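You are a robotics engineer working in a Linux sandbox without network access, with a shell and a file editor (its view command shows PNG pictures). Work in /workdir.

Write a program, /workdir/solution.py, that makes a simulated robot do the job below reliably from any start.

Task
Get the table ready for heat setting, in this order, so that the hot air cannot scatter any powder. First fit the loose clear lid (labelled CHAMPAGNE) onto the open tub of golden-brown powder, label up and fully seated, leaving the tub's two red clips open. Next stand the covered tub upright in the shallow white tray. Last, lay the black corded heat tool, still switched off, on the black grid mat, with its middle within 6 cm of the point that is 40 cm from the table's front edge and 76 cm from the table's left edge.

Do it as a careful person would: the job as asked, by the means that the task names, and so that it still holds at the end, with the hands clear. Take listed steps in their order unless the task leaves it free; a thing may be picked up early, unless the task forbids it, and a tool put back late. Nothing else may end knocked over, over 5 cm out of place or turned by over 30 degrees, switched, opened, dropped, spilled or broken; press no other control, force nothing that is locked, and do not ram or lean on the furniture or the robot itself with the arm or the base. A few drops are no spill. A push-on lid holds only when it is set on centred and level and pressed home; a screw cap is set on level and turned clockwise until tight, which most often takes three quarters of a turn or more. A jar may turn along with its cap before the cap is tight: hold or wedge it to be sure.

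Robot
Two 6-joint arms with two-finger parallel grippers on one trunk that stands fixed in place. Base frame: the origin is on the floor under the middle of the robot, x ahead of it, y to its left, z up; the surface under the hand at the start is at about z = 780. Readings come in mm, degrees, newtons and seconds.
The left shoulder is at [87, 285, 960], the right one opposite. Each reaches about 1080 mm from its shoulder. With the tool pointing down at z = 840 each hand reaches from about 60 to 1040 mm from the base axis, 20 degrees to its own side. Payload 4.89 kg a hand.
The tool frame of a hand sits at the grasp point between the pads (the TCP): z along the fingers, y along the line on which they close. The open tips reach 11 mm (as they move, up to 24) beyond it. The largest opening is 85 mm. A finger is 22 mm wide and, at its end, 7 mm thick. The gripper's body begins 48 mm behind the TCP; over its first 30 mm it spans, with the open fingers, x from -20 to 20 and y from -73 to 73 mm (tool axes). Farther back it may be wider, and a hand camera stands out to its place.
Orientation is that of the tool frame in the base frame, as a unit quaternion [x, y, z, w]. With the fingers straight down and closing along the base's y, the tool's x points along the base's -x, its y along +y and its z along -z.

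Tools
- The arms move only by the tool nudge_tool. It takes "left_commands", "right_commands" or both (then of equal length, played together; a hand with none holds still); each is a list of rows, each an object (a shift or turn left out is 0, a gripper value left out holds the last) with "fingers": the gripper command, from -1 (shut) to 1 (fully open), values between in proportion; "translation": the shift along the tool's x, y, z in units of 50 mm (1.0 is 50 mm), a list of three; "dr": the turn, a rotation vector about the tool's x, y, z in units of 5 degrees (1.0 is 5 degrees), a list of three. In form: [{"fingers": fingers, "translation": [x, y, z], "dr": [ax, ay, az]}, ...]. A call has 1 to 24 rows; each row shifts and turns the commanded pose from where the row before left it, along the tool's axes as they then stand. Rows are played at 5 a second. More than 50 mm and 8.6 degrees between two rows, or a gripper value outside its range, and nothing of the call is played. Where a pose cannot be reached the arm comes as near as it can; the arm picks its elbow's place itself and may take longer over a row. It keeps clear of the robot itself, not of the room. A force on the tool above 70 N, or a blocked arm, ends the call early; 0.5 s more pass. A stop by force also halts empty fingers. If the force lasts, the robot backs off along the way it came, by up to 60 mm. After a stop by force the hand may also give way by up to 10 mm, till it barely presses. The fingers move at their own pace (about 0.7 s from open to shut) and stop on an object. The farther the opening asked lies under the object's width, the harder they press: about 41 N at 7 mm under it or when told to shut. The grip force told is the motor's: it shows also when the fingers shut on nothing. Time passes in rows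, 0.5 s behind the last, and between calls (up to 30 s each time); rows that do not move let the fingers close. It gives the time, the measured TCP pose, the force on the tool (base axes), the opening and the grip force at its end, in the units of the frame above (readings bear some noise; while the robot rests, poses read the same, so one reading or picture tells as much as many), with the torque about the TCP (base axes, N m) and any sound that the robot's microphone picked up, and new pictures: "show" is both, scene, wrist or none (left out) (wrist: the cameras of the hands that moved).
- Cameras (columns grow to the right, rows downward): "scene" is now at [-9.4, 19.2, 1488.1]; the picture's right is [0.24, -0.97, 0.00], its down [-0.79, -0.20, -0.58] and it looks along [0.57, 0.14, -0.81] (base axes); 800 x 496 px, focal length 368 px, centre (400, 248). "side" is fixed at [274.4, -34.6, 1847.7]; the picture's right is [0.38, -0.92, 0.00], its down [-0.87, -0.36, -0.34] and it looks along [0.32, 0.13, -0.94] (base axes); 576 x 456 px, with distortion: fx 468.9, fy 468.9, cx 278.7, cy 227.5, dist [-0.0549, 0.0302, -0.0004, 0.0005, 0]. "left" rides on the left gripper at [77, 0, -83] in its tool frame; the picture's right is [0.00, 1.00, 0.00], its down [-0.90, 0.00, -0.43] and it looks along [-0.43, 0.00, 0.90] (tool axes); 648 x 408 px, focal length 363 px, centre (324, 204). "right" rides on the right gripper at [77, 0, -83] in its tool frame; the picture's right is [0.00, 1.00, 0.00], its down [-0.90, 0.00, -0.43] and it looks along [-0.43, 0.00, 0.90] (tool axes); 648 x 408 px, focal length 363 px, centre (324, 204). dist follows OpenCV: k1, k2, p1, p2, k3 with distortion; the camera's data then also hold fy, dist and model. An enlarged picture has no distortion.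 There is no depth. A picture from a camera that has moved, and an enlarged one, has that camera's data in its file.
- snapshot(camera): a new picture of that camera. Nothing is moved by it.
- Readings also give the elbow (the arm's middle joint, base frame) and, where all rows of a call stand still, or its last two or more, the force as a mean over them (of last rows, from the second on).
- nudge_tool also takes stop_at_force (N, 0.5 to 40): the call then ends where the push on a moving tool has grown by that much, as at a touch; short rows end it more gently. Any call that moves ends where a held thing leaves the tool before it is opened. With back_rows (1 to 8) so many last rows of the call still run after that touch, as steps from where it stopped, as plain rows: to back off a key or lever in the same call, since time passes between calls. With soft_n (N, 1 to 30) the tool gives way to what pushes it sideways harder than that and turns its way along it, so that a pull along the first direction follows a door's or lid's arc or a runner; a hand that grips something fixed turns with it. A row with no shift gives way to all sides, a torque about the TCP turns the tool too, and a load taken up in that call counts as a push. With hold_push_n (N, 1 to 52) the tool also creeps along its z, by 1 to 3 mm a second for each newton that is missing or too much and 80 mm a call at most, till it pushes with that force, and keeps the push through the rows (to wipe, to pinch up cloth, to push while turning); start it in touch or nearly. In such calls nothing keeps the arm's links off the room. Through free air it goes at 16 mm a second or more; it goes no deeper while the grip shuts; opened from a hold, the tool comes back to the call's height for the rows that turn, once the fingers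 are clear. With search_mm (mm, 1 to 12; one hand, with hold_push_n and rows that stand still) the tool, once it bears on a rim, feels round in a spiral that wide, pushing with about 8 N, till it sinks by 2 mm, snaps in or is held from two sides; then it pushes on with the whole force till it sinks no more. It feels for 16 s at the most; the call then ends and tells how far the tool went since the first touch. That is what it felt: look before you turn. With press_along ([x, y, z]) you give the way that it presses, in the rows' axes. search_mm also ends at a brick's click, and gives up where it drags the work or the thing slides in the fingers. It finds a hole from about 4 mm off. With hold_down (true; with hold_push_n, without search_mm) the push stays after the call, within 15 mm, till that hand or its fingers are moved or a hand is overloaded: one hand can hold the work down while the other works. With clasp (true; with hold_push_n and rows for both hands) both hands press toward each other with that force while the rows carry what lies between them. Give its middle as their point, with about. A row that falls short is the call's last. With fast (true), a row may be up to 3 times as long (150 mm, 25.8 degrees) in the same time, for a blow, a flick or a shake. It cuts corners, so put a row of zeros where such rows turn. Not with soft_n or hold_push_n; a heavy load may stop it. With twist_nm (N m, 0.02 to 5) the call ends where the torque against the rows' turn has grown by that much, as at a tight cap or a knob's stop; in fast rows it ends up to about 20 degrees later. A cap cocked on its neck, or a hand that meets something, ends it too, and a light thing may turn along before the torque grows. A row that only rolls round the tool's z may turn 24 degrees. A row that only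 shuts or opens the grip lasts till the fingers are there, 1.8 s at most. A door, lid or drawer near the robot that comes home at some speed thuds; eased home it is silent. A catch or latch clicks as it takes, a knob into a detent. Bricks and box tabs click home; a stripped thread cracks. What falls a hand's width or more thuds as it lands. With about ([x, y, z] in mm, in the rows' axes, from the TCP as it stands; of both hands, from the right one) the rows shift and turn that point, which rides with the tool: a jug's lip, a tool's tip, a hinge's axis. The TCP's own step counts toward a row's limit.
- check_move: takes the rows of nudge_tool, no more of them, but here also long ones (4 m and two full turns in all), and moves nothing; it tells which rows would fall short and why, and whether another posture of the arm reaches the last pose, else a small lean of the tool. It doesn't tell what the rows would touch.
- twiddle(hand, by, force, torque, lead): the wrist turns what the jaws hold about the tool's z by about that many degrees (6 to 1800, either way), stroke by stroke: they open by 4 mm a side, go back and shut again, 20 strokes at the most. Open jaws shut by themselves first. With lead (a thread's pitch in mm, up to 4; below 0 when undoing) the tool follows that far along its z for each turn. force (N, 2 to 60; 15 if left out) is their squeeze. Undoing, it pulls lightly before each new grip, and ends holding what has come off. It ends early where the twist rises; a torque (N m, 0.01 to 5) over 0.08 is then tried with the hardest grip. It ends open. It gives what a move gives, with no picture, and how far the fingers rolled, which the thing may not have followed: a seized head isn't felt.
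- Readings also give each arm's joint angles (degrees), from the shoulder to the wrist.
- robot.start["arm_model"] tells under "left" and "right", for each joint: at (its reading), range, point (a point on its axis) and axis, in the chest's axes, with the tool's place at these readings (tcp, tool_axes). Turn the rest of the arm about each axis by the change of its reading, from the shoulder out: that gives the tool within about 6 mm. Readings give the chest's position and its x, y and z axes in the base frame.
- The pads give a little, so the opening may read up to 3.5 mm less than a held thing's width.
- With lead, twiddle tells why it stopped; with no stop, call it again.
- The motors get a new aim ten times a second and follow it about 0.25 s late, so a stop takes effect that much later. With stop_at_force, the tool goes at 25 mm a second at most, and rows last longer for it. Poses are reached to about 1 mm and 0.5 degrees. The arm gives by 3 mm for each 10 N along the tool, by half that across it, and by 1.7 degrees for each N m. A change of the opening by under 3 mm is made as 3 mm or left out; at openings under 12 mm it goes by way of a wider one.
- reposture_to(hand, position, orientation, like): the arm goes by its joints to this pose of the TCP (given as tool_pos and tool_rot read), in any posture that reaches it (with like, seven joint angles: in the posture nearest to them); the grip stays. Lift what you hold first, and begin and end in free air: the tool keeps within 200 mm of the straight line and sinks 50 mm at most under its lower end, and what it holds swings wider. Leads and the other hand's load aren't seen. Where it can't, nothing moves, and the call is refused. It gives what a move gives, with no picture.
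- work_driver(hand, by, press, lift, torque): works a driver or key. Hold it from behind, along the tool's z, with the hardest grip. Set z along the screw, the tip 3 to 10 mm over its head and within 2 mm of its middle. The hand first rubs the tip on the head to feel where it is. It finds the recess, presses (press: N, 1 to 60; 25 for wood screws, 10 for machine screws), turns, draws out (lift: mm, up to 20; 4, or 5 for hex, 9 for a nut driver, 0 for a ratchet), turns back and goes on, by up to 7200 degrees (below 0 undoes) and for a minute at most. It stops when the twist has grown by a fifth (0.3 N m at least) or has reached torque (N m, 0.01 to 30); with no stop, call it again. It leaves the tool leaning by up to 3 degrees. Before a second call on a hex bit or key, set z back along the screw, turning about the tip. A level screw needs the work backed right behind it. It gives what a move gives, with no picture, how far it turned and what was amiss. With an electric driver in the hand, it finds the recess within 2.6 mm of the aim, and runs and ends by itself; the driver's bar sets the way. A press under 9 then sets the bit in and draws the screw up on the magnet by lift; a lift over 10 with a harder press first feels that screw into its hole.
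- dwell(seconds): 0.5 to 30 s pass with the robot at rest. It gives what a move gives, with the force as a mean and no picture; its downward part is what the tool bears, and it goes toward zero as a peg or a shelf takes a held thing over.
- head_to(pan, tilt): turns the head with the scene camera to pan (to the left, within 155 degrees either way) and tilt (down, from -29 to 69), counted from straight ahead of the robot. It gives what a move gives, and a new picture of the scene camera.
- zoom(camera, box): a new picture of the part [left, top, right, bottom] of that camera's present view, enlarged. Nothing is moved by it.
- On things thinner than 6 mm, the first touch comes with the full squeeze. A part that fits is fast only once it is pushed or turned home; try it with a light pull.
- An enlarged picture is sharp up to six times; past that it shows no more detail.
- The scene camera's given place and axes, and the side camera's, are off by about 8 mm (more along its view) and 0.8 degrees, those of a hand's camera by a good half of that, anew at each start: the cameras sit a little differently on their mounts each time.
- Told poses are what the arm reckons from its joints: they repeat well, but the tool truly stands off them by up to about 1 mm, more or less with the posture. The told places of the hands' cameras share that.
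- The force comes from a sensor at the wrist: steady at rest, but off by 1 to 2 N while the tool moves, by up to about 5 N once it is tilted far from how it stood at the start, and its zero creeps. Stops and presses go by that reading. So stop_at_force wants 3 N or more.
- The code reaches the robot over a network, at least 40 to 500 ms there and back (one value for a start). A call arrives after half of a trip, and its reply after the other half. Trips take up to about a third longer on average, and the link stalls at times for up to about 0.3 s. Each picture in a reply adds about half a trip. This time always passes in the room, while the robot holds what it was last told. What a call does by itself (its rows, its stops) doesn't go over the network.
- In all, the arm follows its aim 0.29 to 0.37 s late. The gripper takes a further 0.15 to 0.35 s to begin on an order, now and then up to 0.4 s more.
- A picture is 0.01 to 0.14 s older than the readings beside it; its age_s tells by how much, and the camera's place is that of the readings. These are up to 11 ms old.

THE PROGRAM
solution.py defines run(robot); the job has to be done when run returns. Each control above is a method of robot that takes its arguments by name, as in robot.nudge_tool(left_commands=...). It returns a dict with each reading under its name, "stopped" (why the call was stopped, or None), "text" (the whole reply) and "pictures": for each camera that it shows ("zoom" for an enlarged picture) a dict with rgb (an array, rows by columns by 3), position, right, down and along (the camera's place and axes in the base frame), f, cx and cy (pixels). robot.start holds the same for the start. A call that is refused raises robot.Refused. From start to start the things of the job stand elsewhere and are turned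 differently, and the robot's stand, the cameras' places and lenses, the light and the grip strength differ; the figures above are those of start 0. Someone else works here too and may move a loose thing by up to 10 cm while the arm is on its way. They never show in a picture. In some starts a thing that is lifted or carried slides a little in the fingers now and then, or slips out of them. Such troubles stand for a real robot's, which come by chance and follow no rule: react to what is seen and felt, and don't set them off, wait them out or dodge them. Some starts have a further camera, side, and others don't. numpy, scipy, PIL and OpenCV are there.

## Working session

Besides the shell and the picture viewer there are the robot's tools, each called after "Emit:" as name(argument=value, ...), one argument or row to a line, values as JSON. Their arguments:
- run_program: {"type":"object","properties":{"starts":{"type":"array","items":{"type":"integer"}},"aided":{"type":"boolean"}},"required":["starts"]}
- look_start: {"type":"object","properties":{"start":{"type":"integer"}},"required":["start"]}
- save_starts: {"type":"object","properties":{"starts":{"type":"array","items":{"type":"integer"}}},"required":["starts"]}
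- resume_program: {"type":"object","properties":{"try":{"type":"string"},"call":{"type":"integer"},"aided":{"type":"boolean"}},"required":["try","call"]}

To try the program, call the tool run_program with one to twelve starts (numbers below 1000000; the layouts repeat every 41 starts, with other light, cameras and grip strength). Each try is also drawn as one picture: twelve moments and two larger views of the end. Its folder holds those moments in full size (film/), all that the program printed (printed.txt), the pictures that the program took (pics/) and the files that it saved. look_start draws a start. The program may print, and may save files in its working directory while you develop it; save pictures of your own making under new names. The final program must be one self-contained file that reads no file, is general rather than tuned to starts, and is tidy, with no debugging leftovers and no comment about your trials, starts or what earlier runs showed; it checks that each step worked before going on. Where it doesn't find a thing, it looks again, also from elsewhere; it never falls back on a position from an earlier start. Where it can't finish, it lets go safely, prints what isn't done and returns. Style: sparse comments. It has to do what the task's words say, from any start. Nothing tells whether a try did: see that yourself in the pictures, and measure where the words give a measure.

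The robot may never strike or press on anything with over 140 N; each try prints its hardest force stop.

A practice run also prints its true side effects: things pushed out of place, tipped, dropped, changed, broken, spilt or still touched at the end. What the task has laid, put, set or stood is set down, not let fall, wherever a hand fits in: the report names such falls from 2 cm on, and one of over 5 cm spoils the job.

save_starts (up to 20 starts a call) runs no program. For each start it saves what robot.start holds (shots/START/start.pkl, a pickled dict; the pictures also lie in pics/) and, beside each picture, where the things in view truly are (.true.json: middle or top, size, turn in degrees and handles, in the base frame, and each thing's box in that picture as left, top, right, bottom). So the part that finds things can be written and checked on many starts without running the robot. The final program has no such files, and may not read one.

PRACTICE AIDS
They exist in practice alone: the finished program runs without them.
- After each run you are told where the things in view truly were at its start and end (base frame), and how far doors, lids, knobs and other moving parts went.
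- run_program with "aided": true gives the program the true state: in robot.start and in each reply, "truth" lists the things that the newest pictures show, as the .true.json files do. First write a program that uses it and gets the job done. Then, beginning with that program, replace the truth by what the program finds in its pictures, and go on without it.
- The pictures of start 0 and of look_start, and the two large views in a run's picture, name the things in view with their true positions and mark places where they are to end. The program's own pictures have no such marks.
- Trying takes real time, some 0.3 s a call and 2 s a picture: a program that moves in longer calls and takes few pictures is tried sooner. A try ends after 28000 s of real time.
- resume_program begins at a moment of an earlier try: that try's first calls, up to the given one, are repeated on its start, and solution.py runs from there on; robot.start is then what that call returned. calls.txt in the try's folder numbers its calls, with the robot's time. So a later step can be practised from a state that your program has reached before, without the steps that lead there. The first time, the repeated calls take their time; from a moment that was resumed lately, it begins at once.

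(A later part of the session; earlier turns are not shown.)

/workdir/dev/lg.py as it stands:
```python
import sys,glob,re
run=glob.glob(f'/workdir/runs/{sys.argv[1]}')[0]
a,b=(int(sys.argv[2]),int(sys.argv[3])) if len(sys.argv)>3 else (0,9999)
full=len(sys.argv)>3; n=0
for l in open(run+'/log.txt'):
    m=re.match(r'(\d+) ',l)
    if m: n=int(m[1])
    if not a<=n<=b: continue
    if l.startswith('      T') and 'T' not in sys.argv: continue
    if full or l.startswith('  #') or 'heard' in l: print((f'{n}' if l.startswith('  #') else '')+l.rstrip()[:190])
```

View /workdir/v/m.png

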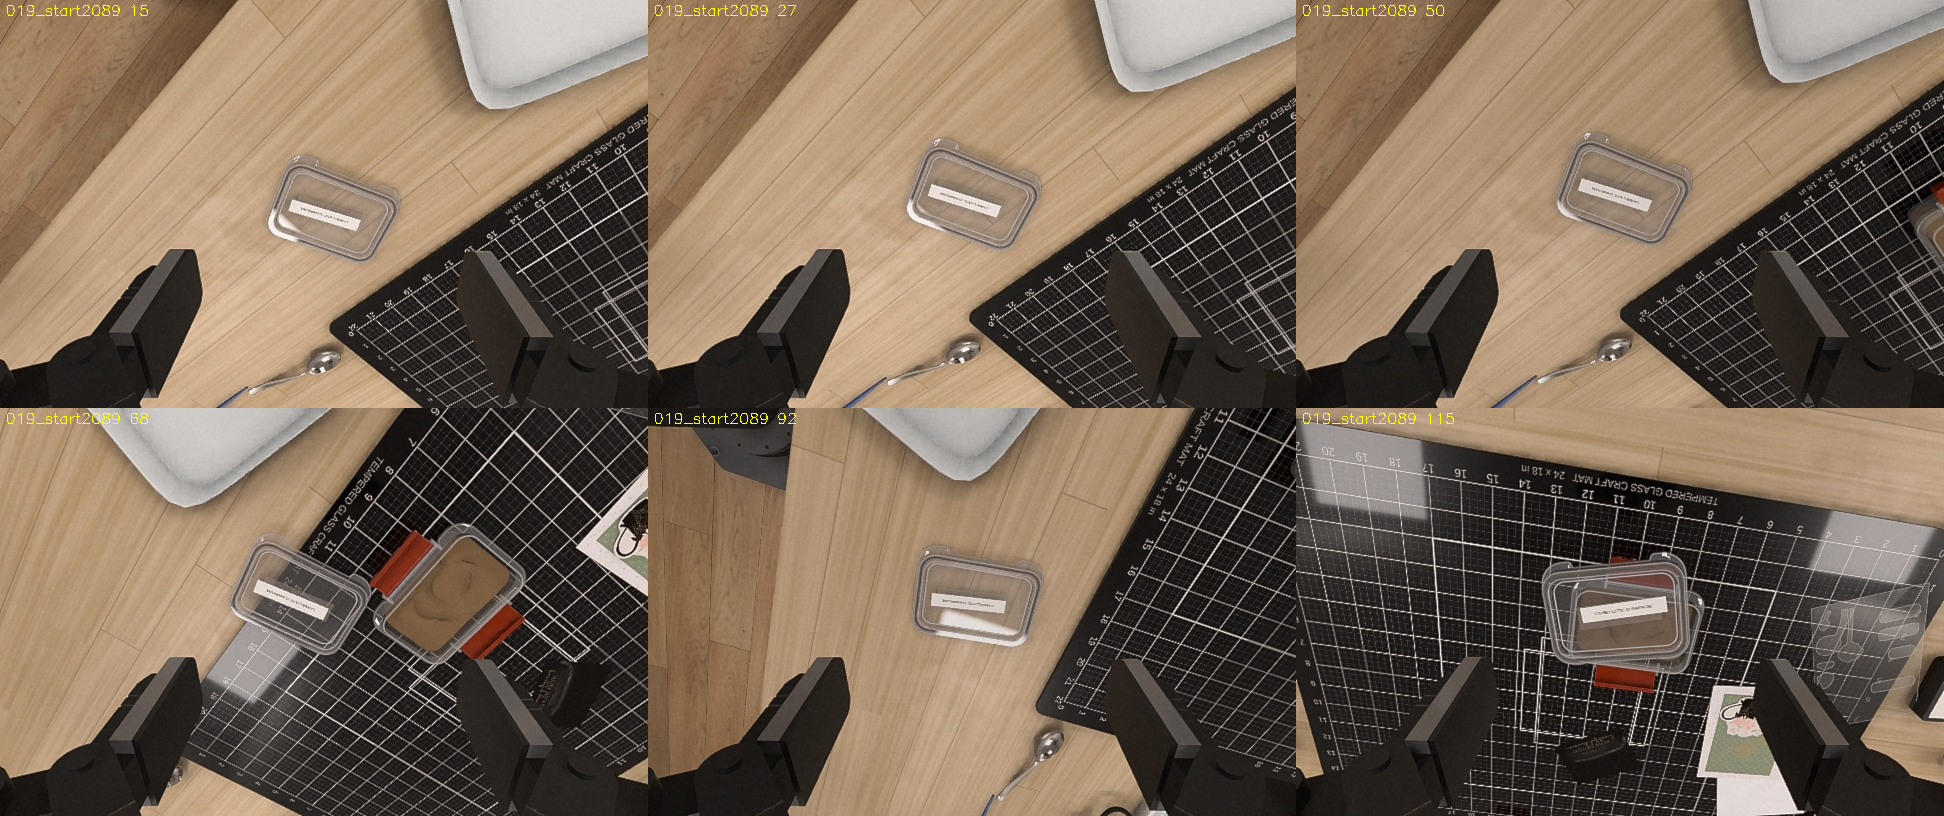

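```bash
cd /workdir && python3 dev/lg.py 019_start2089 69 92 | grep "^[0-9]* L t" | cut -c1-95
```

```text
70 L t124.8 [699.5, 96.6, 880.7] F[-0.1, 0.1, 0.5] o85.2 g0.0
71 L t125.8 [697.5, 96.8, 857.3] F[0.8, 0.3, 0.0] o85.2 g0.1
73 L t128.9 [697.6, 92.6, 817.7] F[-0.4, 0.3, 0.1] o85.2 g0.1
74 L t129.9 [698.0, 94.1, 817.6] F[0.0, -0.1, -0.1] o85.2 g0.0
75 L t131.9 [697.6, 94.1, 802.5] F[0.9, 0.1, 0.3] o85.2 g0.0 4.0
76 L t133.4 [697.6, 94.1, 802.7] F[0.9, 0.4, 0.9] o78.5 g26.3
78 L t135.4 [697.2, 93.8, 826.8] F[0.4, 0.4, -0.2] o78.5 g25.7
80 L t137.1 [697.1, 93.9, 864.7] F[-0.1, 0.6, -0.2] o78.5 g26.2
81 L t139.9 [569.3, -50.1, 864.4] F[0.2, 0.5, 0.6] o78.5 g25.9
82 L t145.7 [569.9, -50.4, 796.9] F[0.5, 0.8, 0.7] o78.5 g26.1 8 ['stopped in row 24 (left hand
83 L t147.0 [569.8, -50.5, 796.9] F[0.5, 0.4, 0.2] o85.2 g0.1
84 L t148.6 [569.6, -50.2, 879.9] F[0.6, 0.8, 0.1] o85.2 g0.1
85 L t151.2 [743.6, 227.9, 1034.3] F[0.0, 0.0, -0.3] o85.2 g0.0
87 L t153.7 [789.1, 180.7, 879.6] F[0.1, 0.3, 0.5] o85.2 g0.0
88 L t154.6 [789.5, 181.0, 864.0] F[0.6, 0.5, 0.0] o85.2 g0.0
90 L t155.9 [789.3, 180.9, 879.5] F[0.0, 0.3, 0.4] o85.2 g0.0
91 L t158.2 [549.0, 10.9, 1005.0] F[0.2, 0.0, -0.3] o85.2 g0.1
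```

```bash
cd /workdir && cat build.py && python3 build.py final && wc -l solution.py && sed -n 1,330p solution.py
```

```text
import sys,re
s=''.join(open(f'/workdir/src/{n}.py').read() for n in ('a_see','b_arm','c_job'))
if 'final' in sys.argv:
    s=re.sub(r'^ *note\(.*\n','',s,flags=re.M)
else: s+=open('/workdir/src/z_dev.py').read()
open('/workdir/solution.py','w').write(s); compile(s,'solution.py','exec'); print(len(s.splitlines()),'lines')
841 lines
841 solution.py
"""Lid onto the powder tub, tub into the tray, heat tool onto the mat. Units: mm, degrees, N."""
from collections import deque, namedtuple
from contextlib import suppress
from itertools import cycle, product

import cv2
import numpy as np
from scipy.spatial.transform import Rotation

TABLE_Z = 780.0
MAT_Z = 786.0
WOOD = np.array([186.0, 160.0, 127.0])
UP = np.array([0.0, 0.0, 1.0])
SIGNS = (1, -1)
QUADRANTS = list(product(SIGNS, SIGNS))

# yaw is the direction of a thing's long axis (of the heat tool: towards its cord).
Sighting = namedtuple('Sighting', 'at yaw score lean roll', defaults=(0.0, 0.0))


class Setback(Exception):
    """A step went wrong and may be tried again."""


class DeadEnd(Exception):
    """Trying again would not help."""


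def wrap(angle, period=360):
    return (angle + period / 2) % period - period / 2


def turned(yaw, lean=0.0, roll=0.0):
    """A rotation matrix; a positive lean raises the end that yaw points to."""
    return Rotation.from_euler('ZYX', np.transpose([yaw, -lean, roll]), degrees=True).as_matrix()


def heading(vector):
    return np.degrees(np.arctan2(vector[1], vector[0]))


def apart(a, b):
    return np.hypot(a[0] - b[0], a[1] - b[1])


def at_height(point, z):
    return np.array([point[0], point[1], z], float)


def ramp(x, low, high):
    return np.clip((x - low) / (high - low), 0, 1)


# ---------------------------------------------------------------- finding things by their colours

# A cue: in the plane at height z, a colour map is higher in one box than in another box (or than
# a number) by about `scale`. Boxes are (u, v, length, width) in the thing's own frame. The more
# easily glare or the background spoils a cue, the higher its floor.
Cue = namedtuple('Cue', 'colour z box against scale floor', defaults=(0.0,))
Model = namedtuple('Model', 'name z radius yaws least cues')
HALF_TURN, FULL_TURN = np.arange(0, 180, 7.5), np.arange(0, 360, 7.5)


def on_four_sides(colour, z, frame, against, scale, floor):
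    """A cue for each side of a frame, given as (half length, half width, thickness)."""
    def sides(a, b, t):
        return [(s * a, 0, t, 1.5 * b) for s in SIGNS] + [(0, s * b, 1.5 * a, t) for s in SIGNS]
    others = [against] * 4 if np.isscalar(against) else sides(*against)
    return [Cue(colour, z, box, other, scale, floor) for box, other in zip(sides(*frame), others)]


def table_edge(boxes, outward, floor):
    """Along an edge the table is lighter than the wooden floor beside it."""
    cues = []
    for box in boxes:
        beside = tuple(np.add(box, (*outward, 0, 0)))
        cues += [Cue('light', TABLE_Z, box, beside, 0.25, floor), Cue('brown', TABLE_Z, box, 0.5, 0.3, floor),
                 Cue('brown', TABLE_Z, beside, 0.7, 0.2, floor)]
    return cues


OPEN_CLIPS = [*[Cue('red', 822, (s * 13, t * 52, 26, 16), (s * 45, t * 52, 20, 16), 0.4, 0.01) for s, t in QUADRANTS],
              *[Cue('red', 822, (0, s * 52, 52, 16), (0, s * 20, 70, 24), 0.3, 0.02) for s in SIGNS],
              *[Cue('grey', 818, (s * 53, 0, 8, 40), 0, 0.5, 0.3) for s in SIGNS]]
TUB = Model('tub', 820, 80, HALF_TURN, 0.75, OPEN_CLIPS + [
    Cue('brown', 812, (s * 19, t * 12, 36, 24), 0.5, 0.3, 0.02) for s, t in QUADRANTS])
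COVERED_TUB = Model('covered tub', 820, 80, HALF_TURN, 0.45, OPEN_CLIPS + [
    Cue('brown', 812, (s * 21, t * 13, 40, 26), 0, 0.6, 0.1) for s, t in QUADRANTS])
LID = Model('lid', 790, 85, HALF_TURN, 0.7, [
    *on_four_sides('grey', 790, (52, 35, 9), (66, 49, 10), 0.4, 0.3),
    *on_four_sides('light', 790, (65, 48, 10), (52, 35, 6), 0.2, 0.02),
    *on_four_sides('pale', 790, (52, 35, 12), 0, 1.0, 0.02),
    *[Cue('blue', 790, (s * 15, 0, 28, 10), (s * 15, t * 20, 28, 10), 0.15, 0.1) for s, t in QUADRANTS],
    Cue('white', 790, (0, 0, 64, 24), 0, 0.3)])
LID_LABEL = Model('lid', 812, 85, HALF_TURN, 0.75, [
    *[Cue('blue', 812, (s * 15, 0, 28, 10), (s * 15, t * 17, 28, 10), 0.25, 0.02) for s, t in QUADRANTS],
    *[Cue('blue', 812, (s * 21, 0, 14, 10), (s * 42, 0, 10, 10), 0.25, 0.1) for s in SIGNS],
    *[Cue('white', 812, (s * 15, 0, 28, 10), 0, 0.6, 0.02) for s in SIGNS],
    *on_four_sides('pale', 812, (50, 34, 14), 0, 0.5, 0.2)])
TRAY_RIM = Model('tray', 795, 140, HALF_TURN, 0.4, on_four_sides('white', 801, (84, 60, 20), (104, 80, 20), 0.8, 0.05))
TRAY = TRAY_RIM._replace(least=0.72, cues=TRAY_RIM.cues + [
    *[Cue('white', 790, (s * 45, t * 33, 80, 56), 0, 0.8) for s, t in QUADRANTS],
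    Cue('light', 785, (0, 0, 120, 80), (0, 0, 176, 128), 0.05, 0.3)])
TRAY_END = Model('tray', 801, 130, FULL_TURN, 0.6, [
    *[Cue('white', 801, (-84, s * 22, 10, 40), (-101, s * 22, 10, 40), 0.6, 0.02) for s in SIGNS],
    *[Cue('white', 801, (-64, s * 62, 24, 8), (-64, s * 75, 24, 8), 0.6, 0.02) for s in SIGNS]])
HEAT_TOOL = Model('heat tool', 810, 150, FULL_TURN, 0.6, [
    *[Cue('dark', 810, (u, 0, 36, 32), 0, 0.8) for u in (-68, 38, 80)],
    *[Cue('teal', 820, (-41, 0, 16, 36), (u, 0, 20, 30), 0.3) for u in (-66, -20)],
    Cue('teal', 810, (114, 0, 22, 16), (70, 0, 50, 30), 0.2, 0.05),
    Cue('copper', 810, (-116, 0, 22, 20), (-70, 0, 30, 30), 0.3, 0.05),
    *[Cue('dark', 810, (20, s * 13, 150, 16), (20, s * 32, 150, 16), 0.8, 0.25) for s in SIGNS]])
HEAT_TOOL_RING = Model('heat tool', 810, 90, FULL_TURN, 0.4, [
    Cue('teal', 826, (-41, s * 14, 10, 10), (u, s * v, 10, 10), 0.4, 0.01)
    for s, (u, v) in product(SIGNS, [(-62, 14), (-20, 14), (-41, 38)])])
TABLE_CORNER = Model("table's corner", TABLE_Z, 170, [0], 0.6,
                     table_edge([(9, v, 16, 50) for v in (-27, -80, -130)], (-18, 0), 0.02)
                     + table_edge([(u, -9, 50, 16) for u in (27, 80, 130)], (0, 18), 0.02))
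TABLE_FRONT = Model("table's front edge", TABLE_Z, 170, [0], 0.75,
                    table_edge([(9, v, 16, 60) for v in (-120, -60, 0, 60, 120)], (-18, 0), 0.1))


def camera_matrix(picture):
    """The 3 x 4 matrix from the base frame to pixels."""
    axes = np.array([picture['right'], picture['down'], picture['along']], float)
    lens = np.array([[picture['f'], 0, picture['cx'] - 0.5], [0, picture['f'], picture['cy'] - 0.5], [0, 0, 1]])
    return lens @ np.c_[axes, -axes @ np.asarray(picture['position'], float)]


def box_around(picture, place, half_width):
    """The part of a picture that shows so many mm on both sides of a place."""
    u, v, depth = camera_matrix(picture) @ (*place, 1)
    size = np.array(picture['rgb'].shape[1::-1])
    half = np.minimum(half_width * picture['f'] / abs(depth) * np.array([1, 0.63]), size / 2)
    middle = np.clip((u / depth, v / depth), half, size - half)
    return [int(edge) for edge in (*(middle - half), *(middle + half))]


def wood_gains(picture):
    """The gains that give the wood along the table's front its usual colour, whatever the camera and the light."""
    strip = [(x, y, TABLE_Z, 1) for x in range(400, 570, 10) for y in range(-530, 940, 10)]
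    u, v, depth = camera_matrix(picture) @ np.transpose(strip)
    rows, columns = (v / depth).astype(int), (u / depth).astype(int)
    height, width = picture['rgb'].shape[:2]
    shown = (depth > 0) & (0 < rows) & (rows < height) & (0 < columns) & (columns < width)
    colours = picture['rgb'][rows[shown], columns[shown]]
    if len(colours) < 30:
        return np.ones(3)
    return WOOD / np.median(colours[colours[:, 1] > 0.7 * np.percentile(colours[:, 1], 75)], axis=0)


def colour_maps(picture):
    rgb, gains = cv2.GaussianBlur(picture['rgb'].astype(np.float32), (0, 0), 0.7), picture['gains'].astype(np.float32)
    clipped = ramp(rgb.min(2, keepdims=True), 232, 252)
    r, g, b = np.log(rgb * (gains + (gains.max() - gains) * clipped) + 12).transpose(2, 0, 1)
    grey = ramp(np.maximum(r - b, 1.6 * (g - b)), 0.32, 0.08)
    return {'light': np.maximum(g - 4.3, 0), 'blue': b, 'grey': grey, 'pale': ramp(g, 4.2, 4.7),
            'white': grey * ramp(g, 4.5, 4.9), 'dark': ramp(r - b, 0.4, 0.2) * ramp(g, 4.95, 4.55),
            'red': ramp(r - g, 0.14, 0.5), 'copper': ramp(r - b, 0.3, 0.7),
            'teal': ramp(g - r, 0.08, 0.26) * ramp(abs(g - b), 0.22, 0.1) * ramp(g, 5.2, 4.9),
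            'brown': (1 - grey) * ramp(g, 3.6, 4.1) * ramp(r - g, 0.42, 0.3)}


def top_view(image, matrix, z, centre, grid, half):
    """The plane at height z seen from above; `grid` takes a step in columns and rows to mm."""
    plane = np.array([[*grid[0], 0], [*grid[1], 0], [0, 0, z], [0, 0, 1]])
    plane[:2, 2] = centre[:2] - grid @ [half, half]
    return cv2.warpPerspective(image, matrix @ plane, (2 * half + 1,) * 2,
                               flags=cv2.INTER_LINEAR | cv2.WARP_INVERSE_MAP)


def best_at_yaw(model, maps, matrix, centre, radius, yaw, step, shun=()):
    reach, margin = int(radius / step), int(model.radius / step)
    grid = turned(yaw)[:2, :2] * step
    views = {(colour, z): top_view(maps[colour], matrix, z, centre, grid, reach + margin)
             for colour, z in {cue[:2] for cue in model.cues}}

    def mean(cue, box):
        if np.isscalar(box):
            return box
        u, v, length, width = np.array(box) / step
        column, row = margin + int(round(u)), margin + int(round(v))
        blurred = cv2.blur(views[cue[:2]], (int(length / 2) * 2 + 1, int(width / 2) * 2 + 1))
        return blurred[row:row + 2 * reach + 1, column:column + 2 * reach + 1]

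    score = cv2.circle(np.zeros((2 * reach + 1,) * 2, np.float32), (reach, reach), reach, 1, -1)
    for place in shun:
        column, row = np.linalg.solve(grid, place[:2] - centre[:2]) + reach
        cv2.circle(score, (int(column), int(row)), int(60 / step), 0, -1)
    for cue in model.cues:
        excess = np.maximum(mean(cue, cue.box) - mean(cue, cue.against), 0)
        score *= cue.floor + (1 - cue.floor) * np.tanh(excess / cue.scale)
    row, column = np.unravel_index(np.argmax(score), score.shape)
    place = centre[:2] + grid @ [column - reach, row - reach]
    return Sighting(at_height(place, model.z), yaw, float(score[row, column]) ** (1 / len(model.cues)))


def best_of(sightings):
    return max(sightings, key=lambda sighting: sighting.score)


def detect(model, picture, centre, radius, shun=()):
    """The best match within `radius` of `centre`, away from the places in `shun`."""
    view = model, colour_maps(picture), camera_matrix(picture)
    rough = best_of(best_at_yaw(*view, np.asarray(centre, float), radius, yaw, 3.0, shun) for yaw in model.yaws)
    return best_of(best_at_yaw(*view, rough.at, 10, rough.yaw + turn, 1.0) for turn in range(-9, 10))


def still_there(model, picture, thing, within=15):
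    """The thing as a last look shows it, or None if it is not where it was found."""
    seen = detect(model._replace(yaws=thing.yaw + np.arange(-15, 16, 7.5)), picture, thing.at, 60)
    return seen if seen.score > model.least and apart(seen.at, thing.at) < within else None


# ---------------------------------------------------------------- measuring the lid and the rim

# A line: a rounded rectangle at a depth under the thing's top, brighter (1) or darker (-1) than
# its flanks. The lid has its gasket and a ridge, the tub its rim.
Line = namedtuple('Line', 'half_length half_width corner depth flank sign')
LID_LINES = [Line(51.75, 35.4, 12.8, 0.6, 1.5, -1), Line(46.2, 29.5, 9.0, 4.15, 1.3, 1)]
RIM_LINES = [Line(49.5, 33.1, 11.0, 0.0, 1.3, 1)]


def line_points(line, count):
    """Points inside, on and outside a line, as an array of 3 by 4 * count by 3."""
    a, b, r = line[:3]
    arc = np.pi * r / 2
    s = (np.arange(count) + 0.5) / count * (a + b - 2 * r + arc)
    angle = np.clip((s - (b - r)) / r, 0, np.pi / 2)
    normal = np.c_[np.cos(angle), np.sin(angle)]
    core = np.c_[a - r - np.maximum(s - (b - r) - arc, 0), np.minimum(s, b - r)]
    rings = [np.concatenate([(core + (r + k * line.flank) * normal) * q for q in QUADRANTS]) for k in (-1, 0, 1)]
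    return np.dstack([rings, np.full((3, 4 * count), -line.depth)])


def fit_lines(lines, picture, guess, shift, rise, turn, tilt=0.0, rounds=1):
    """The pose near a guess that lays the lines best on the picture; it rises along the line of sight."""
    image = cv2.GaussianBlur(np.log(picture['rgb'][..., 1:].astype(np.float32).mean(2) + 25), (0, 0), 0.7)
    matrix = camera_matrix(picture)
    signs = np.array([line.sign for line in lines])[:, None]
    sight = picture['position'] - guess.at
    moves = np.eye(6)
    moves[2, :3] = sight / sight[2]

    def ranked(poses, count):
        points = np.stack([line_points(line, count) for line in lines]).astype(np.float32)
        q = (matrix[:, :3] @ turned(*poses[:, 3:].T)).astype(np.float32) @ points.reshape(-1, 3).T
        q += (poses[:, :3] @ matrix[:, :3].T + matrix[:, 3]).astype(np.float32)[..., None]
        seen = cv2.remap(image, q[:, 0] / q[:, 2], q[:, 1] / q[:, 2], cv2.INTER_LINEAR,
                         borderMode=cv2.BORDER_REPLICATE).reshape(-1, *points.shape[:3])
        scores = np.tanh(signs * (seen[:, :, 1] - (seen[:, :, 0] + seen[:, :, 2]) / 2) / 0.25).mean((1, 2))
        return poses[np.argsort(-scores)], float(scores.max())

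    random = np.random.default_rng(0)
    spread = np.array([shift, shift, rise, turn, tilt, tilt], float)
    centre = np.array([*guess.at, guess.yaw, guess.lean, guess.roll])
    poses = np.concatenate([ranked(centre + spread * random.uniform(-1, 1, (20000, 6)) @ moves, 8)[0][:30 + 70 // rounds]
                            for _ in range(rounds)])
    jitter = np.minimum(spread, [1.2, 1.2, 2.0 + rise / 8, 1.5, 1 + tilt / 6, 1 + tilt / 6])
    for keep in (400, 200, 100, 50, 30, 20, 15, *[10] * 9):
        parents = poses[:keep]
        children = np.repeat(parents, 25, 0) + jitter * random.standard_normal((25 * len(parents), 6)) @ moves
        poses, score = ranked(np.r_[parents, children], 40 if keep < 60 else 12)
        jitter = jitter * 0.8
    return Sighting(poses[0, :3], poses[0, 3], score, *poses[0, 4:])


def fit_lid_lines(picture, guess, shift, rise):
    """The pose of a lid near a guess; it counts as level unless a tilt fits clearly better."""
    level = fit_lines(LID_LINES, picture, guess._replace(lean=0.0, roll=0.0), shift, rise, 10, rounds=3)
    tilted = fit_lines(LID_LINES, picture, guess, shift, rise, 15, 32, rounds=15)
    return tilted if np.hypot(tilted.lean, tilted.roll) > 5.5 and tilted.score > level.score + 0.03 else level


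# ---------------------------------------------------------------- the arms

CAMERA_MOUNT = np.array([77.0, 0.0, -83.0])
CAMERA_AXIS = np.array([-0.43, 0.0, 0.903])
OPEN = 85.0
CLEAR_Z = 880.0


def attitude(yaw, lean=0.0, roll=0.0):
    """Fingers down and closing across yaw; a positive lean swings the tips towards yaw."""
    return turned(yaw, lean, roll) @ np.diag([-1.0, 1.0, -1.0])


class Arm:
    def __init__(self, robot, side, last_seen):
        self.robot, self.side, self.last_seen, self.reply = robot, side, last_seen, robot.start
        self.sign = 1 if side == 'left' else -1
        self.base = np.array([60.0, 420.0 * self.sign, 960.0])
        self.rest = np.array([430.0, 780.0, 1110.0] if side == 'left' else [450.0, -600.0, 1100.0])
        self.asked, self.gains = OPEN, np.ones(3)
        self.held = self.came_from = self.camera_error = None
        self.heard_snap = False

    def read(self, name):
        return np.array(self.reply[f'{self.side}_{name}'], float)

    @property
    def at(self):
        return self.read('tool_pos')

    @property
    def rotation(self):
        return Rotation.from_quat(self.read('tool_rot')).as_matrix()

    @property
    def angles(self):
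        return self.angles_of(self.rotation)

    def angles_of(self, rotation):
        yaw, pitch, roll = Rotation.from_matrix(rotation @ attitude(0)).as_euler('ZYX', degrees=True)
        return np.array([self.nearest_yaw(self.at, yaw, 360), -pitch, roll])

    def bearing(self, point):
        return heading(point - self.base)

    def nearest_yaw(self, point, yaw, period=180):
        """The equivalent of yaw that twists the wrist least."""
        return self.bearing(point) + wrap(yaw - self.bearing(point), period)

    def facing(self, thing):
        """The same pose of a two-ended thing, told from the end that suits the wrist."""
        yaw = self.nearest_yaw(thing.at, thing.yaw)
        sign = 1 if abs(wrap(yaw - thing.yaw)) < 90 else -1
        return thing._replace(yaw=yaw, lean=sign * thing.lean, roll=sign * thing.roll)

    def reaches(self, at, yaw=0.0, lean=0.0, spare=15.0):
```

```bash
cd /workdir && sed -n 330,600p solution.py
```

```text
    def reaches(self, at, yaw=0.0, lean=0.0, spare=15.0):
        """From the arm's link lengths: 242 wrist to TCP, 134 sideways, 100 wrist link, 817 outstretched."""
        fingers = attitude(yaw, lean)[:, 2]
        wrist = at - 242 * fingers - self.base
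        span = np.hypot(*wrist[:2])
        if span < 280:
            return False
        plane = turned(heading(wrist) + self.sign * np.degrees(np.arcsin(134 / span)))[:, 0]
        tilt = np.arctan2(fingers @ plane, -fingers[2])
        stretch = np.hypot(np.sqrt(span ** 2 - 134 ** 2) - 100 * np.cos(tilt), wrist[2] - 100 * np.sin(tilt))
        return stretch < 817 - spare

    def play(self, rows, **options):
        """Plays the rows and keeps track of what is held; False if they were stopped."""
        for first in range(0, len(rows), 24):
            part = [dict(row, fingers=self.asked / 42.5 - 1) for row in rows[first:first + 24]]
            self.reply = self.robot.nudge_tool(**{f'{self.side}_commands': part}, **options)
            self.heard_snap |= 'snap' in self.reply['text']
            stopped = self.reply['stopped'] or ''
            if self.held:
                self.last_seen[self.held.name] = at_height(self.at, self.held.z)
                if 'left the tool' in stopped or self.read('gripper_force') < 5:
                    name, self.held = self.held.name, None
                    raise Setback(f'the {name} slipped out of the hand')
            if stopped:
                return False
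        return True

    def rows_to(self, at, angles, step):
        start, shift = self.angles, at - self.at
        count = int(max(np.linalg.norm(shift) / step, np.abs(angles - start).sum() / min(7.5, step / 4 + 1))) + 1
        rows, rotation = [], self.rotation
        for k in range(1, count + 1):
            following = attitude(*(start + (angles - start) * k / count))
            turn = Rotation.from_matrix(rotation.T @ following).as_rotvec(degrees=True)
            rows.append({'translation': list(rotation.T @ shift / count / 50), 'dr': list(turn / 5)})
            rotation = following
        return rows

    def go(self, at, yaw=None, lean=0.0, roll=0.0, step=45.0, within=4.0):
        """A straight move through free air, corrected until the hand is there. No yaw: no turn."""
        angles = self.angles if yaw is None else np.array([yaw, lean, roll])
        for _ in range(3):
            if not self.play(self.rows_to(at, angles, step)):
                raise Setback(f'the {self.side} arm was stopped')
            if np.linalg.norm(self.at - at) < within:
                return
        if np.linalg.norm(self.at - at) > 4:
            raise Setback(f'the {self.side} arm fell short')

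    def to_height(self, z, step=45.0):
        self.go(at_height(self.at, z), step=step)

    def travel(self, at, *angles):
        """Goes there with an empty hand, clear of the things on the table."""
        if self.at[2] < CLEAR_Z - 5:
            self.to_height(CLEAR_Z)
        if at[2] < CLEAR_Z - 5:
            self.go(at_height(at, CLEAR_Z), *angles)
        self.go(at, *angles)

    def park(self):
        if apart(self.at, self.rest) > 10:
            self.travel(self.rest, self.bearing(self.rest))

    def feel(self, shift, force=4.0, step=3.0):
        """Shifts the hand slowly until it bears on something; True if it does."""
        count = int(np.linalg.norm(shift) / step) + 1
        return not self.play([{'translation': list(self.rotation.T @ shift / count / 50)}] * count, stop_at_force=force)

    def lower(self, z, force=4.0, step=3.0):
        return self.feel(UP * (z - self.at[2]), force, step)

    def grip(self, opening):
        self.held = None
        if opening != self.asked:
            self.asked = opening
            self.play([{}])

    def take(self, model, opening, least, most):
        self.grip(opening)
        if not least < self.read('opening') < most:
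            raise Setback(f'the fingers missed the {model.name}')
        self.held, self.came_from = model, self.at

    def let_go(self):
        self.grip(min(OPEN, float(self.read('opening')) + 24))
        if self.at[2] < CLEAR_Z - 5:
            self.to_height(CLEAR_Z, step=25)
        self.grip(OPEN)

    def put_back(self):
        """Sets down whatever is held, if possible where it came from, and lifts the hand clear."""
        with suppress(Setback):
            if self.held and apart(self.at, self.came_from) > 5:
                self.to_height(max(self.at[2], CLEAR_Z - 15), step=10)
                self.go(at_height(self.came_from, self.at[2]), step=20)
        with suppress(Setback):
            if self.held:
                self.lower(TABLE_Z + 10, force=8)
        with suppress(Setback):
            self.let_go()

    def corrected(self, picture):
        error = 0 if self.camera_error is None else self.rotation @ self.camera_error
        return dict(picture, position=np.asarray(picture['position'], float) - error, gains=self.gains)

    def picture(self):
        return self.corrected(self.robot.snapshot(camera=self.side)['pictures'][self.side])

    def zoom(self, picture, place):
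        return self.corrected(self.robot.zoom(camera=self.side, box=box_around(picture, place, 135))['pictures']['zoom'])

    def view_pose(self, point, swing):
        """A pose that has the point in the middle of the hand camera's picture, or None."""
        for yaw, lean in product(self.bearing(point) + np.array([swing, 0]), (0, 10, -10, 20, -20, 30)):
            at = point - attitude(yaw, lean) @ (CAMERA_MOUNT + 330 * CAMERA_AXIS)
            if self.reaches(at, yaw, lean):
                return at, yaw, lean
        return None


# ---------------------------------------------------------------- the job

FROM_FRONT, FROM_LEFT = 400.0, 760.0
BACK_ROW = 720.0          # behind this, counted from the front edge, stand the tubs that are not meant
POWDERED_CARD = (170.0, -37.0, 0.0)   # on the mat, from the heat tool's place; a touch would smear it
LID_HEIGHT, RIM_HEIGHT, COVERED_HEIGHT = 12.0, 42.0, 45.0
LID_GRIP = 5.0            # the TCP over the lid's top
TOOL_GRIP = 33.0          # the grip behind the heat tool's middle, clear of its switch
TOOL_GRIP_Z = 815.0
CORD_YAW = -75.0          # the socket is at the table's back right
CORD_CLEAR_Z = 1150.0     # from here the cord hangs over the small things instead of sweeping them


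def normal(thing):
    return turned(thing.yaw, thing.lean, thing.roll)[:, 2]


def tilt_of(thing):
    return np.hypot(thing.lean, thing.roll)


class Job:
    def __init__(self, robot):
        self.robot, self.last_seen, self.missed_at, self.swings = robot, {}, {}, deque((0, 55, -55, 28, -28))
        self.left, self.right = (Arm(robot, side, self.last_seen) for side in ('left', 'right'))
        self.scene = self.view = self.corner = self.goal = self.midway = self.lid_spot = None

    def use(self, arm):
        (self.right if arm is self.left else self.left).park()
        return arm

    def attempt(self, step, tries=12):
        for left in reversed(range(tries)):
            try:
                return step()
            except Setback as why:
                self.left.put_back()
                self.right.put_back()
                self.swings.rotate()
                if not left:
                    raise DeadEnd(why)

    def expect(self, model, thing, in_sight):
        """Breaks off when a last look misses the thing, unless it has been found anew at that very place."""
        if not in_sight and apart(self.missed_at.get(model.name, (0, 0)), thing.at) > 15:
            self.missed_at[model.name] = thing.at
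            raise Setback(f'the {model.name} is not where it was')

    def carry_low(self, arm, start, end, step):
        """Carries a thing from start to end at its present height, and not over the powdered card."""
        frame, offset = turned(heading(end - start)), at_height(arm.at - start, 0)
        ahead, beside, _ = (self.goal + POWDERED_CARD - start) @ frame
        detour = at_height(start + frame @ (ahead, beside - np.copysign(125, beside), 0) + offset, arm.at[2])
        if 0 < ahead < apart(start, end) and abs(beside) < 115 and arm.reaches(detour, *arm.angles[:2]):
            arm.go(detour, step=step)
        arm.go(at_height(end + offset, arm.at[2]), step=step)

    # ------------------------------------------------------------ looking

    def overview(self):
        self.left.park()
        self.right.park()
        picture = self.robot.head_to(pan=0, tilt=48)['pictures']['scene']
        self.scene = dict(picture, gains=wood_gains(picture))

    def candidates(self, model):
        """Places on the table that look like the thing from the head, best first."""
        tried = []
        for _ in range(6):
            place = detect(model, self.scene, self.corner + (400, -900, 0), 800, shun=tried).at
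            tried.append(place)
            if 0 < place[0] - self.corner[0] < BACK_ROW + 20 and 0 < self.corner[1] - place[1] < 1700:
                close = self.robot.zoom(camera='scene', box=box_around(self.scene, place, 300))['pictures']['zoom']
                seen = detect(model, dict(close, gains=self.scene['gains']), place, 60)
                if seen.score > model.least - 0.1:
                    yield seen.at

    def guesses(self, model):
        last = self.last_seen.get(model.name)
        if last is not None:
            yield from [last] * 3
        self.overview()
        yield from self.candidates(model)
        grid = [at_height(self.corner + (u, v, 0), model.z) for u in (130, 360, 590) for v in range(-450, -1600, -220)]
        yield from sorted(grid, key=lambda place: apart(place, self.midway if last is None else last))

    def pick_out_lid(self, arm, place):
        """The clear lid takes on the colours of whatever it lies on, so each likely spot is tried by its lines."""
        tried = []
        for model in (LID_LABEL, LID, LID_LABEL, LID_LABEL):
            seen = detect(model, self.view, place, 170, shun=tried)
            if seen.score > model.least:
                tried.append(seen.at)
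                lid = fit_lid_lines(arm.zoom(self.view, seen.at), seen, 13, 28)
                if lid.score > 0.42:
                    return lid
        return None

    def inspect(self, model, place, swing):
        """A close look with a hand camera at what lies around a place."""
        for _ in range(3):
            arms = [self.right, self.left] if model is HEAT_TOOL and place[1] < -100 else [self.left, self.right]
            arm = next((arm for arm in arms if arm.view_pose(place, swing)), None)
            if arm is None:
                return None
            self.use(arm).travel(*arm.view_pose(place, swing))
            self.view = arm.picture()
            if model in (LID, COVERED_TUB):
                return self.pick_out_lid(arm, place)
            seen = detect(model, self.view, place, 170)
            if seen.score < model.least - 0.15:
                return None
            if apart(seen.at, place) < 40:
                return seen if seen.score > model.least else None
            place = seen.at
        return None

    def find(self, model):
        """Each look comes from another side, so that no glare or finger hides the thing for good."""
        for place, swing in zip(self.guesses(model), cycle(self.swings)):
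            seen = self.inspect(model, place, swing)
            if seen and 0 < seen.at[0] - self.corner[0] < BACK_ROW:
                self.last_seen[model.name] = seen.at
                return seen
        raise DeadEnd(f'the {model.name} was not found')

    def find_edge(self, model, places, radius):
        arm = self.use(self.left)
        for place in np.array(places, float):
            arm.travel(place + (70, -130, 340), 90, -10)
            seen = detect(model, arm.picture(), place, radius)
            if seen.score > model.least:
                return seen.at
        raise DeadEnd(f'the {model.name} was not found')

    def survey(self):
        """Measures the place for the heat tool from the table's edges and gets a first sight of the things."""
        self.overview()
        for arm in (self.left, self.right):
            arm.gains = wood_gains(arm.picture())
        places = [(x, y, TABLE_Z) for y in (950, 1100, 800) for x in (360, 260, 480)]
        self.corner = self.find_edge(TABLE_CORNER, places, 200)
        for model in (LID, TUB, TRAY, HEAT_TOOL):
            place = next(self.candidates(model), None)
            if place is not None:
                self.last_seen[model.name] = place
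        front = self.find_edge(TABLE_FRONT, [self.corner - (0, d, 0) for d in (1050, 850, 550, 350)], 60)
        along = (front - self.corner) / apart(front, self.corner)
        self.goal = at_height(self.corner + FROM_LEFT * along + FROM_FRONT * np.cross(UP, along), MAT_Z)
```

```bash
cd /workdir && sed -n 600,845p solution.py; python3 -m pyflakes solution.py 2>&1 | head; awk 'length>120' solution.py
```

```text
        self.goal = at_height(self.corner + FROM_LEFT * along + FROM_FRONT * np.cross(UP, along), MAT_Z)
        self.midway = np.array([self.goal[0] - 25, 30, MAT_Z])

    def measure_lid(self, lid):
        """The lid's pose from just above it."""
        arm = self.use(self.left)
        lid = arm.facing(lid)
        arm.travel(lid.at + 60 * normal(lid), lid.yaw, lid.lean, lid.roll)
        lid = fit_lid_lines(arm.picture(), lid, 9, 12)
        if lid.score < 0.45:
            raise Setback('the lid is not where it was')
        return lid

    def calibrate(self):
        """Seen with the hand turned both ways, the lid shows how far the camera sits off its place."""
        arm, fits = self.use(self.left), []
        arm.camera_error = None
        lid = self.find(LID)
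        for side in SIGNS:
            arm.travel(at_height(lid.at, CLEAR_Z), arm.bearing(lid.at) + side * 90)
            fits.append(fit_lines(LID_LINES, arm.picture(), lid, 30, 10, 6, rounds=14))
        if min(fit.score for fit in fits) < 0.4:
            raise Setback('the lid is not where it was')
        self.lid_spot = at_height((fits[0].at + fits[1].at) / 2, TABLE_Z + LID_HEIGHT)
        arm.camera_error = arm.rotation.T @ (fits[1].at - self.lid_spot)
        if np.linalg.norm(self.measure_lid(lid._replace(at=self.lid_spot)).at - self.lid_spot) > 2.5:
            raise Setback('the views of the lid disagree')

    # ------------------------------------------------------------ the lid

    def lift_by_lid(self, lid, model):
        """Takes the lid by its long sides and lifts it a little; True if the tub's red clips come with it."""
        arm = self.left
        arm.go(lid.at + 20 * normal(lid), lid.yaw, lid.lean, lid.roll, within=0.8)
        grip = lid.at + LID_GRIP * normal(lid)
        arm.feel(grip - arm.at)
        if np.linalg.norm(arm.at - grip) > 3:
            raise Setback('a finger came down on the lid')
        arm.take(model, 68, 74, 82)
        before = colour_maps(arm.picture())['red'] > 0.9
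        arm.to_height(grip[2] + 25 + tilt_of(lid), step=6)
        after = colour_maps(arm.picture())['red'] > 0.9
        if tilt_of(lid):
            arm.go(arm.at, lid.yaw, step=15)
        fast = (before & after).sum() > 0.5 * (before | after).sum() + 200
        arm.held, arm.came_from = (COVERED_TUB, grip) if fast else (LID, self.lid_spot)
        self.last_seen[arm.held.name] = lid.at
        return fast

    def choose_pinch(self, tub):
        """The most upright grip on an end wall or a corner of the tub that an arm reaches."""
        spots = [((49, 0, 0), 0), ((44, 28, 0), 45), ((44, -28, 0), -45)]
        options = []
        for arm, lean, end, (spot, facing) in product((self.left, self.right), range(0, 46, 5), (0, 180), spots):
            wall = tub.at + turned(tub.yaw + end) @ spot
            yaw = arm.nearest_yaw(wall, tub.yaw + facing + 90)
            rotation = attitude(yaw, lean)
            at = at_height(wall - rotation @ (lean / 4, 0, 24), MAT_Z + RIM_HEIGHT - 9 - (rotation @ (11, 0, 24))[2])
            if arm.reaches(at, yaw, lean, 8) and arm.reaches(at + UP * 40, yaw, lean, 8):
                options.append((lean + abs(facing) / 4 + 15 * (arm is self.right), arm, at, yaw, lean))
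        if not options:
            raise DeadEnd('the tub is out of reach')
        return min(options, key=lambda option: option[0])[1:]

    def fetch_tub(self, tub):
        """Brings the open tub nearer by its wall, level and just clear of the mat."""
        arm, at, yaw, lean = self.choose_pinch(tub)
        self.use(arm).grip(30)
        arm.travel(at + UP * 40, yaw, lean)
        self.expect(TUB, tub, still_there(TUB, arm.picture(), tub))
        if arm.lower(at[2]):
            raise Setback('a finger came down on the tub')
        arm.take(TUB, 0, -2, 14)
        spot = self.goal if arm is self.left else self.midway
        arm.to_height(at[2] + 24, step=5)
        self.carry_low(arm, tub.at, spot, step=15)
        arm.lower(at[2], force=12, step=2)
        arm.let_go()
        self.last_seen[TUB.name] = at_height(spot, TUB.z)

    def tub_within_reach(self):
        for _ in range(3):
            tub = self.find(TUB)
            if self.left.reaches(tub.at + UP * 90, spare=25):
                return tub
            self.fetch_tub(tub)
        raise Setback('the tub is still too far away')

    def measure_rim(self, tub):
        arm = self.use(self.left)
        rim = arm.facing(tub._replace(at=at_height(tub.at, MAT_Z + RIM_HEIGHT)))
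        arm.travel(rim.at + UP * 36, rim.yaw)
        rim = fit_lines(RIM_LINES, arm.picture(), rim, 9, 9, 8)
        if rim.score < 0.35:
            raise Setback('the tub is not where it was')
        return rim

    def aim_lid(self, rim):
        """Looks through the held lid from above the tub and gives the hand's pose that has the lid home."""
        arm = self.left
        arm.go(rim.at + UP * 70, rim.yaw, step=20)
        picture = arm.picture()
        again = fit_lines(RIM_LINES, picture, rim, 3, 1, 2)
        self.expect(TUB, rim, again.score > 0.6 * rim.score or still_there(COVERED_TUB, picture, rim))
        lid = fit_lines(LID_LINES, picture, Sighting(arm.at - UP * 6, rim.yaw, 0), 10, 9, 5, 10, rounds=4)
        if lid.score < 0.35:
            raise Setback('the lid sits askew in the fingers')
        if tilt_of(lid) < 2.5:
            lid = fit_lines(LID_LINES, picture, lid._replace(lean=0.0, roll=0.0), 2, 2, 1)
        turn = turned(rim.yaw) @ turned(lid.yaw, lid.lean, lid.roll).T
        return rim.at + UP * (COVERED_HEIGHT - RIM_HEIGHT) + turn @ (arm.at - lid.at), arm.angles_of(turn @ arm.rotation)

    def seat_lid(self, rim):
        """Feels whether the held lid enters the rim, and only then presses it home."""
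        arm = self.left
        for u, v in [(0, 0), (0, 0), (1, 0), (-1, 0), (0, 1), (0, -1)]:
            home, angles = self.aim_lid(rim)
            arm.go(home + turned(rim.yaw) @ (1.6 * u, 1.6 * v, 15), *angles, step=20, within=0.5)
            arm.lower(home[2] + 2, force=5, step=1.5)
            if arm.at[2] < home[2] + 4.5:
                arm.heard_snap = False
                for _ in range(2):
                    if not arm.heard_snap:
                        arm.lower(arm.at[2] - 11, force=22, step=1)
                arm.to_height(home[2], step=3)
                return arm.let_go()
            arm.to_height(home[2] + 15, step=5)
        raise Setback('the lid did not go onto the tub')

    def fit_lid(self):
        arm = self.left
        lid = self.find(LID)
        if lid.at[2] > MAT_Z + 25 or apart(lid.at, self.last_seen.get(TUB.name, self.goal)) < 125:
            fast = self.lift_by_lid(self.measure_lid(lid), LID)
            arm.put_back()
            if fast:
                return
        rim = self.measure_rim(self.tub_within_reach())
        self.lift_by_lid(self.measure_lid(self.find(LID)), LID)
        arm.to_height(TABLE_Z + 50, step=10)
        if apart(arm.at, rim.at) > 150:
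            self.carry_low(arm, arm.at, rim.at + (arm.at - rim.at) * 140 / apart(arm.at, rim.at), step=25)
        arm.to_height(rim.at[2] + 35, step=12)
        self.seat_lid(rim)
        lid = self.measure_lid(rim._replace(at=rim.at + UP * (COVERED_HEIGHT - RIM_HEIGHT)))
        if tilt_of(lid) or lid.at[2] > rim.at[2] + 8:
            raise Setback('the lid does not sit flat')
        self.last_seen[COVERED_TUB.name] = lid.at

    # ------------------------------------------------------------ the tray

    def tray_around(self, tub):
        """The tray, if the tub that has just been found stands in it or on it."""
        if apart(tub.at, self.last_seen.get(TRAY.name, (0, 0))) > 130:
            return None
        tray = detect(TRAY_RIM, self.view, tub.at, 110)
        return tray if tray.score > TRAY_RIM.least else None

    def carry_tub(self, tray):
        arm = self.left
        floor = TABLE_Z + COVERED_HEIGHT + LID_GRIP + 3
        tray = arm.facing(tray)
        arm.to_height(floor + 32, step=8)
        self.carry_low(arm, arm.at, tray.at - turned(tray.yaw) @ (22, 0, 0), step=20)
        arm.go(arm.at, tray.yaw, step=20)
        self.expect(TRAY, tray, still_there(TRAY_END, arm.picture(), tray))
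        arm.go(at_height(tray.at, floor + 32), step=15, within=2)
        arm.lower(floor - 8, step=2)
        if arm.at[2] > floor + 10:
            raise Setback('the tub came down on the rim of the tray')
        arm.let_go()

    def stand_tub(self):
        for _ in range(5):
            tub = self.find(COVERED_TUB)
            tray = self.tray_around(tub) or self.find(TRAY)
            lid = self.measure_lid(tub)
            off = abs((lid.at - tray.at) @ turned(tray.yaw))
            if off[0] < 25 and off[1] < 20 and not tilt_of(lid) and abs(lid.at[2] - TABLE_Z - COVERED_HEIGHT) < 9:
                return
            if self.lift_by_lid(lid, COVERED_TUB):
                self.carry_tub(tray)
            else:
                self.left.put_back()
                self.attempt(self.fit_lid)
        raise DeadEnd('the tub does not stand in the tray')

    # ------------------------------------------------------------ the heat tool

    def carry_tool(self, tool):
        """Takes the heat tool to its place, or to where the other arm can take over."""
        axis = turned(tool.yaw)[:, 0]
        grip = at_height(tool.at + TOOL_GRIP * axis, TOOL_GRIP_Z)
        arm = self.use(self.left if self.left.reaches(grip + UP * 80, spare=40) else self.right)
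        place = (self.goal if arm is self.left else self.midway) + turned(CORD_YAW) @ (TOOL_GRIP, 0, 0)
        turn = wrap(CORD_YAW - tool.yaw)
        yaw = min((arm.nearest_yaw(grip, tool.yaw + end, 360) for end in (0, 180)),
                  key=lambda yaw: max(abs(yaw - arm.bearing(grip)), abs(yaw + turn - arm.bearing(place))))
        arm.grip(66)
        arm.travel(at_height(tool.at, CLEAR_Z), yaw)
        by_ring = still_there(HEAT_TOOL_RING, arm.picture(), tool, within=22)
        self.expect(HEAT_TOOL, tool, by_ring)
        grip += axis * (axis @ ((by_ring or tool).at - tool.at))
        arm.go(grip + UP * 50)
        if arm.lower(grip[2], step=5):
            raise Setback('a finger came down on the heat tool')
        arm.take(HEAT_TOOL, 33, 37, 50)
        arm.to_height(grip[2] + 55, step=12)
        for point, angle in ((at_height(grip, CORD_CLEAR_Z), yaw), (at_height(place, CORD_CLEAR_Z), yaw + turn)):
            while not arm.reaches(point, spare=30):
                point = point + at_height(arm.base - point, 0) * 0.02
            arm.go(point, angle, step=25)
        arm.go(at_height(place, TOOL_GRIP_Z + 45), step=20)
        arm.lower(TOOL_GRIP_Z - 12, force=8)
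        arm.let_go()

    def lay_tool(self):
        for _ in range(6):
            tool = self.find(HEAT_TOOL)
            if apart(tool.at, self.goal) < 30:
                return
            self.carry_tool(tool)
        raise DeadEnd('the heat tool is not at its place')


def run(robot):
    job = Job(robot)
    steps = [(job.survey, 'measuring the table'), (job.calibrate, 'checking the camera'), (job.fit_lid, 'fitting the lid'),
             (job.stand_tub, 'standing the tub in the tray'), (job.lay_tool, 'laying the heat tool on the mat')]
    for done, (step, _) in enumerate(steps):
        try:
            job.attempt(step)
        except (DeadEnd, robot.Refused) as why:
            job.left.put_back()
            job.right.put_back()
            print(f'Not done: {", ".join(name for _, name in steps[done:])} ({why}).')
            break
    else:
        print('Done.')
    with suppress(Setback):
        job.left.park()
        job.right.park()
python3.13: No module named pyflakes
    poses = np.concatenate([ranked(centre + spread * random.uniform(-1, 1, (20000, 6)) @ moves, 8)[0][:30 + 70 // rounds]
        return self.corrected(self.robot.zoom(camera=self.side, box=box_around(picture, place, 135))['pictures']['zoom'])
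        return rim.at + UP * (COVERED_HEIGHT - RIM_HEIGHT) + turn @ (arm.at - lid.at), arm.angles_of(turn @ arm.rotation)
    steps = [(job.survey, 'measuring the table'), (job.calibrate, 'checking the camera'), (job.fit_lid, 'fitting the lid'),
```

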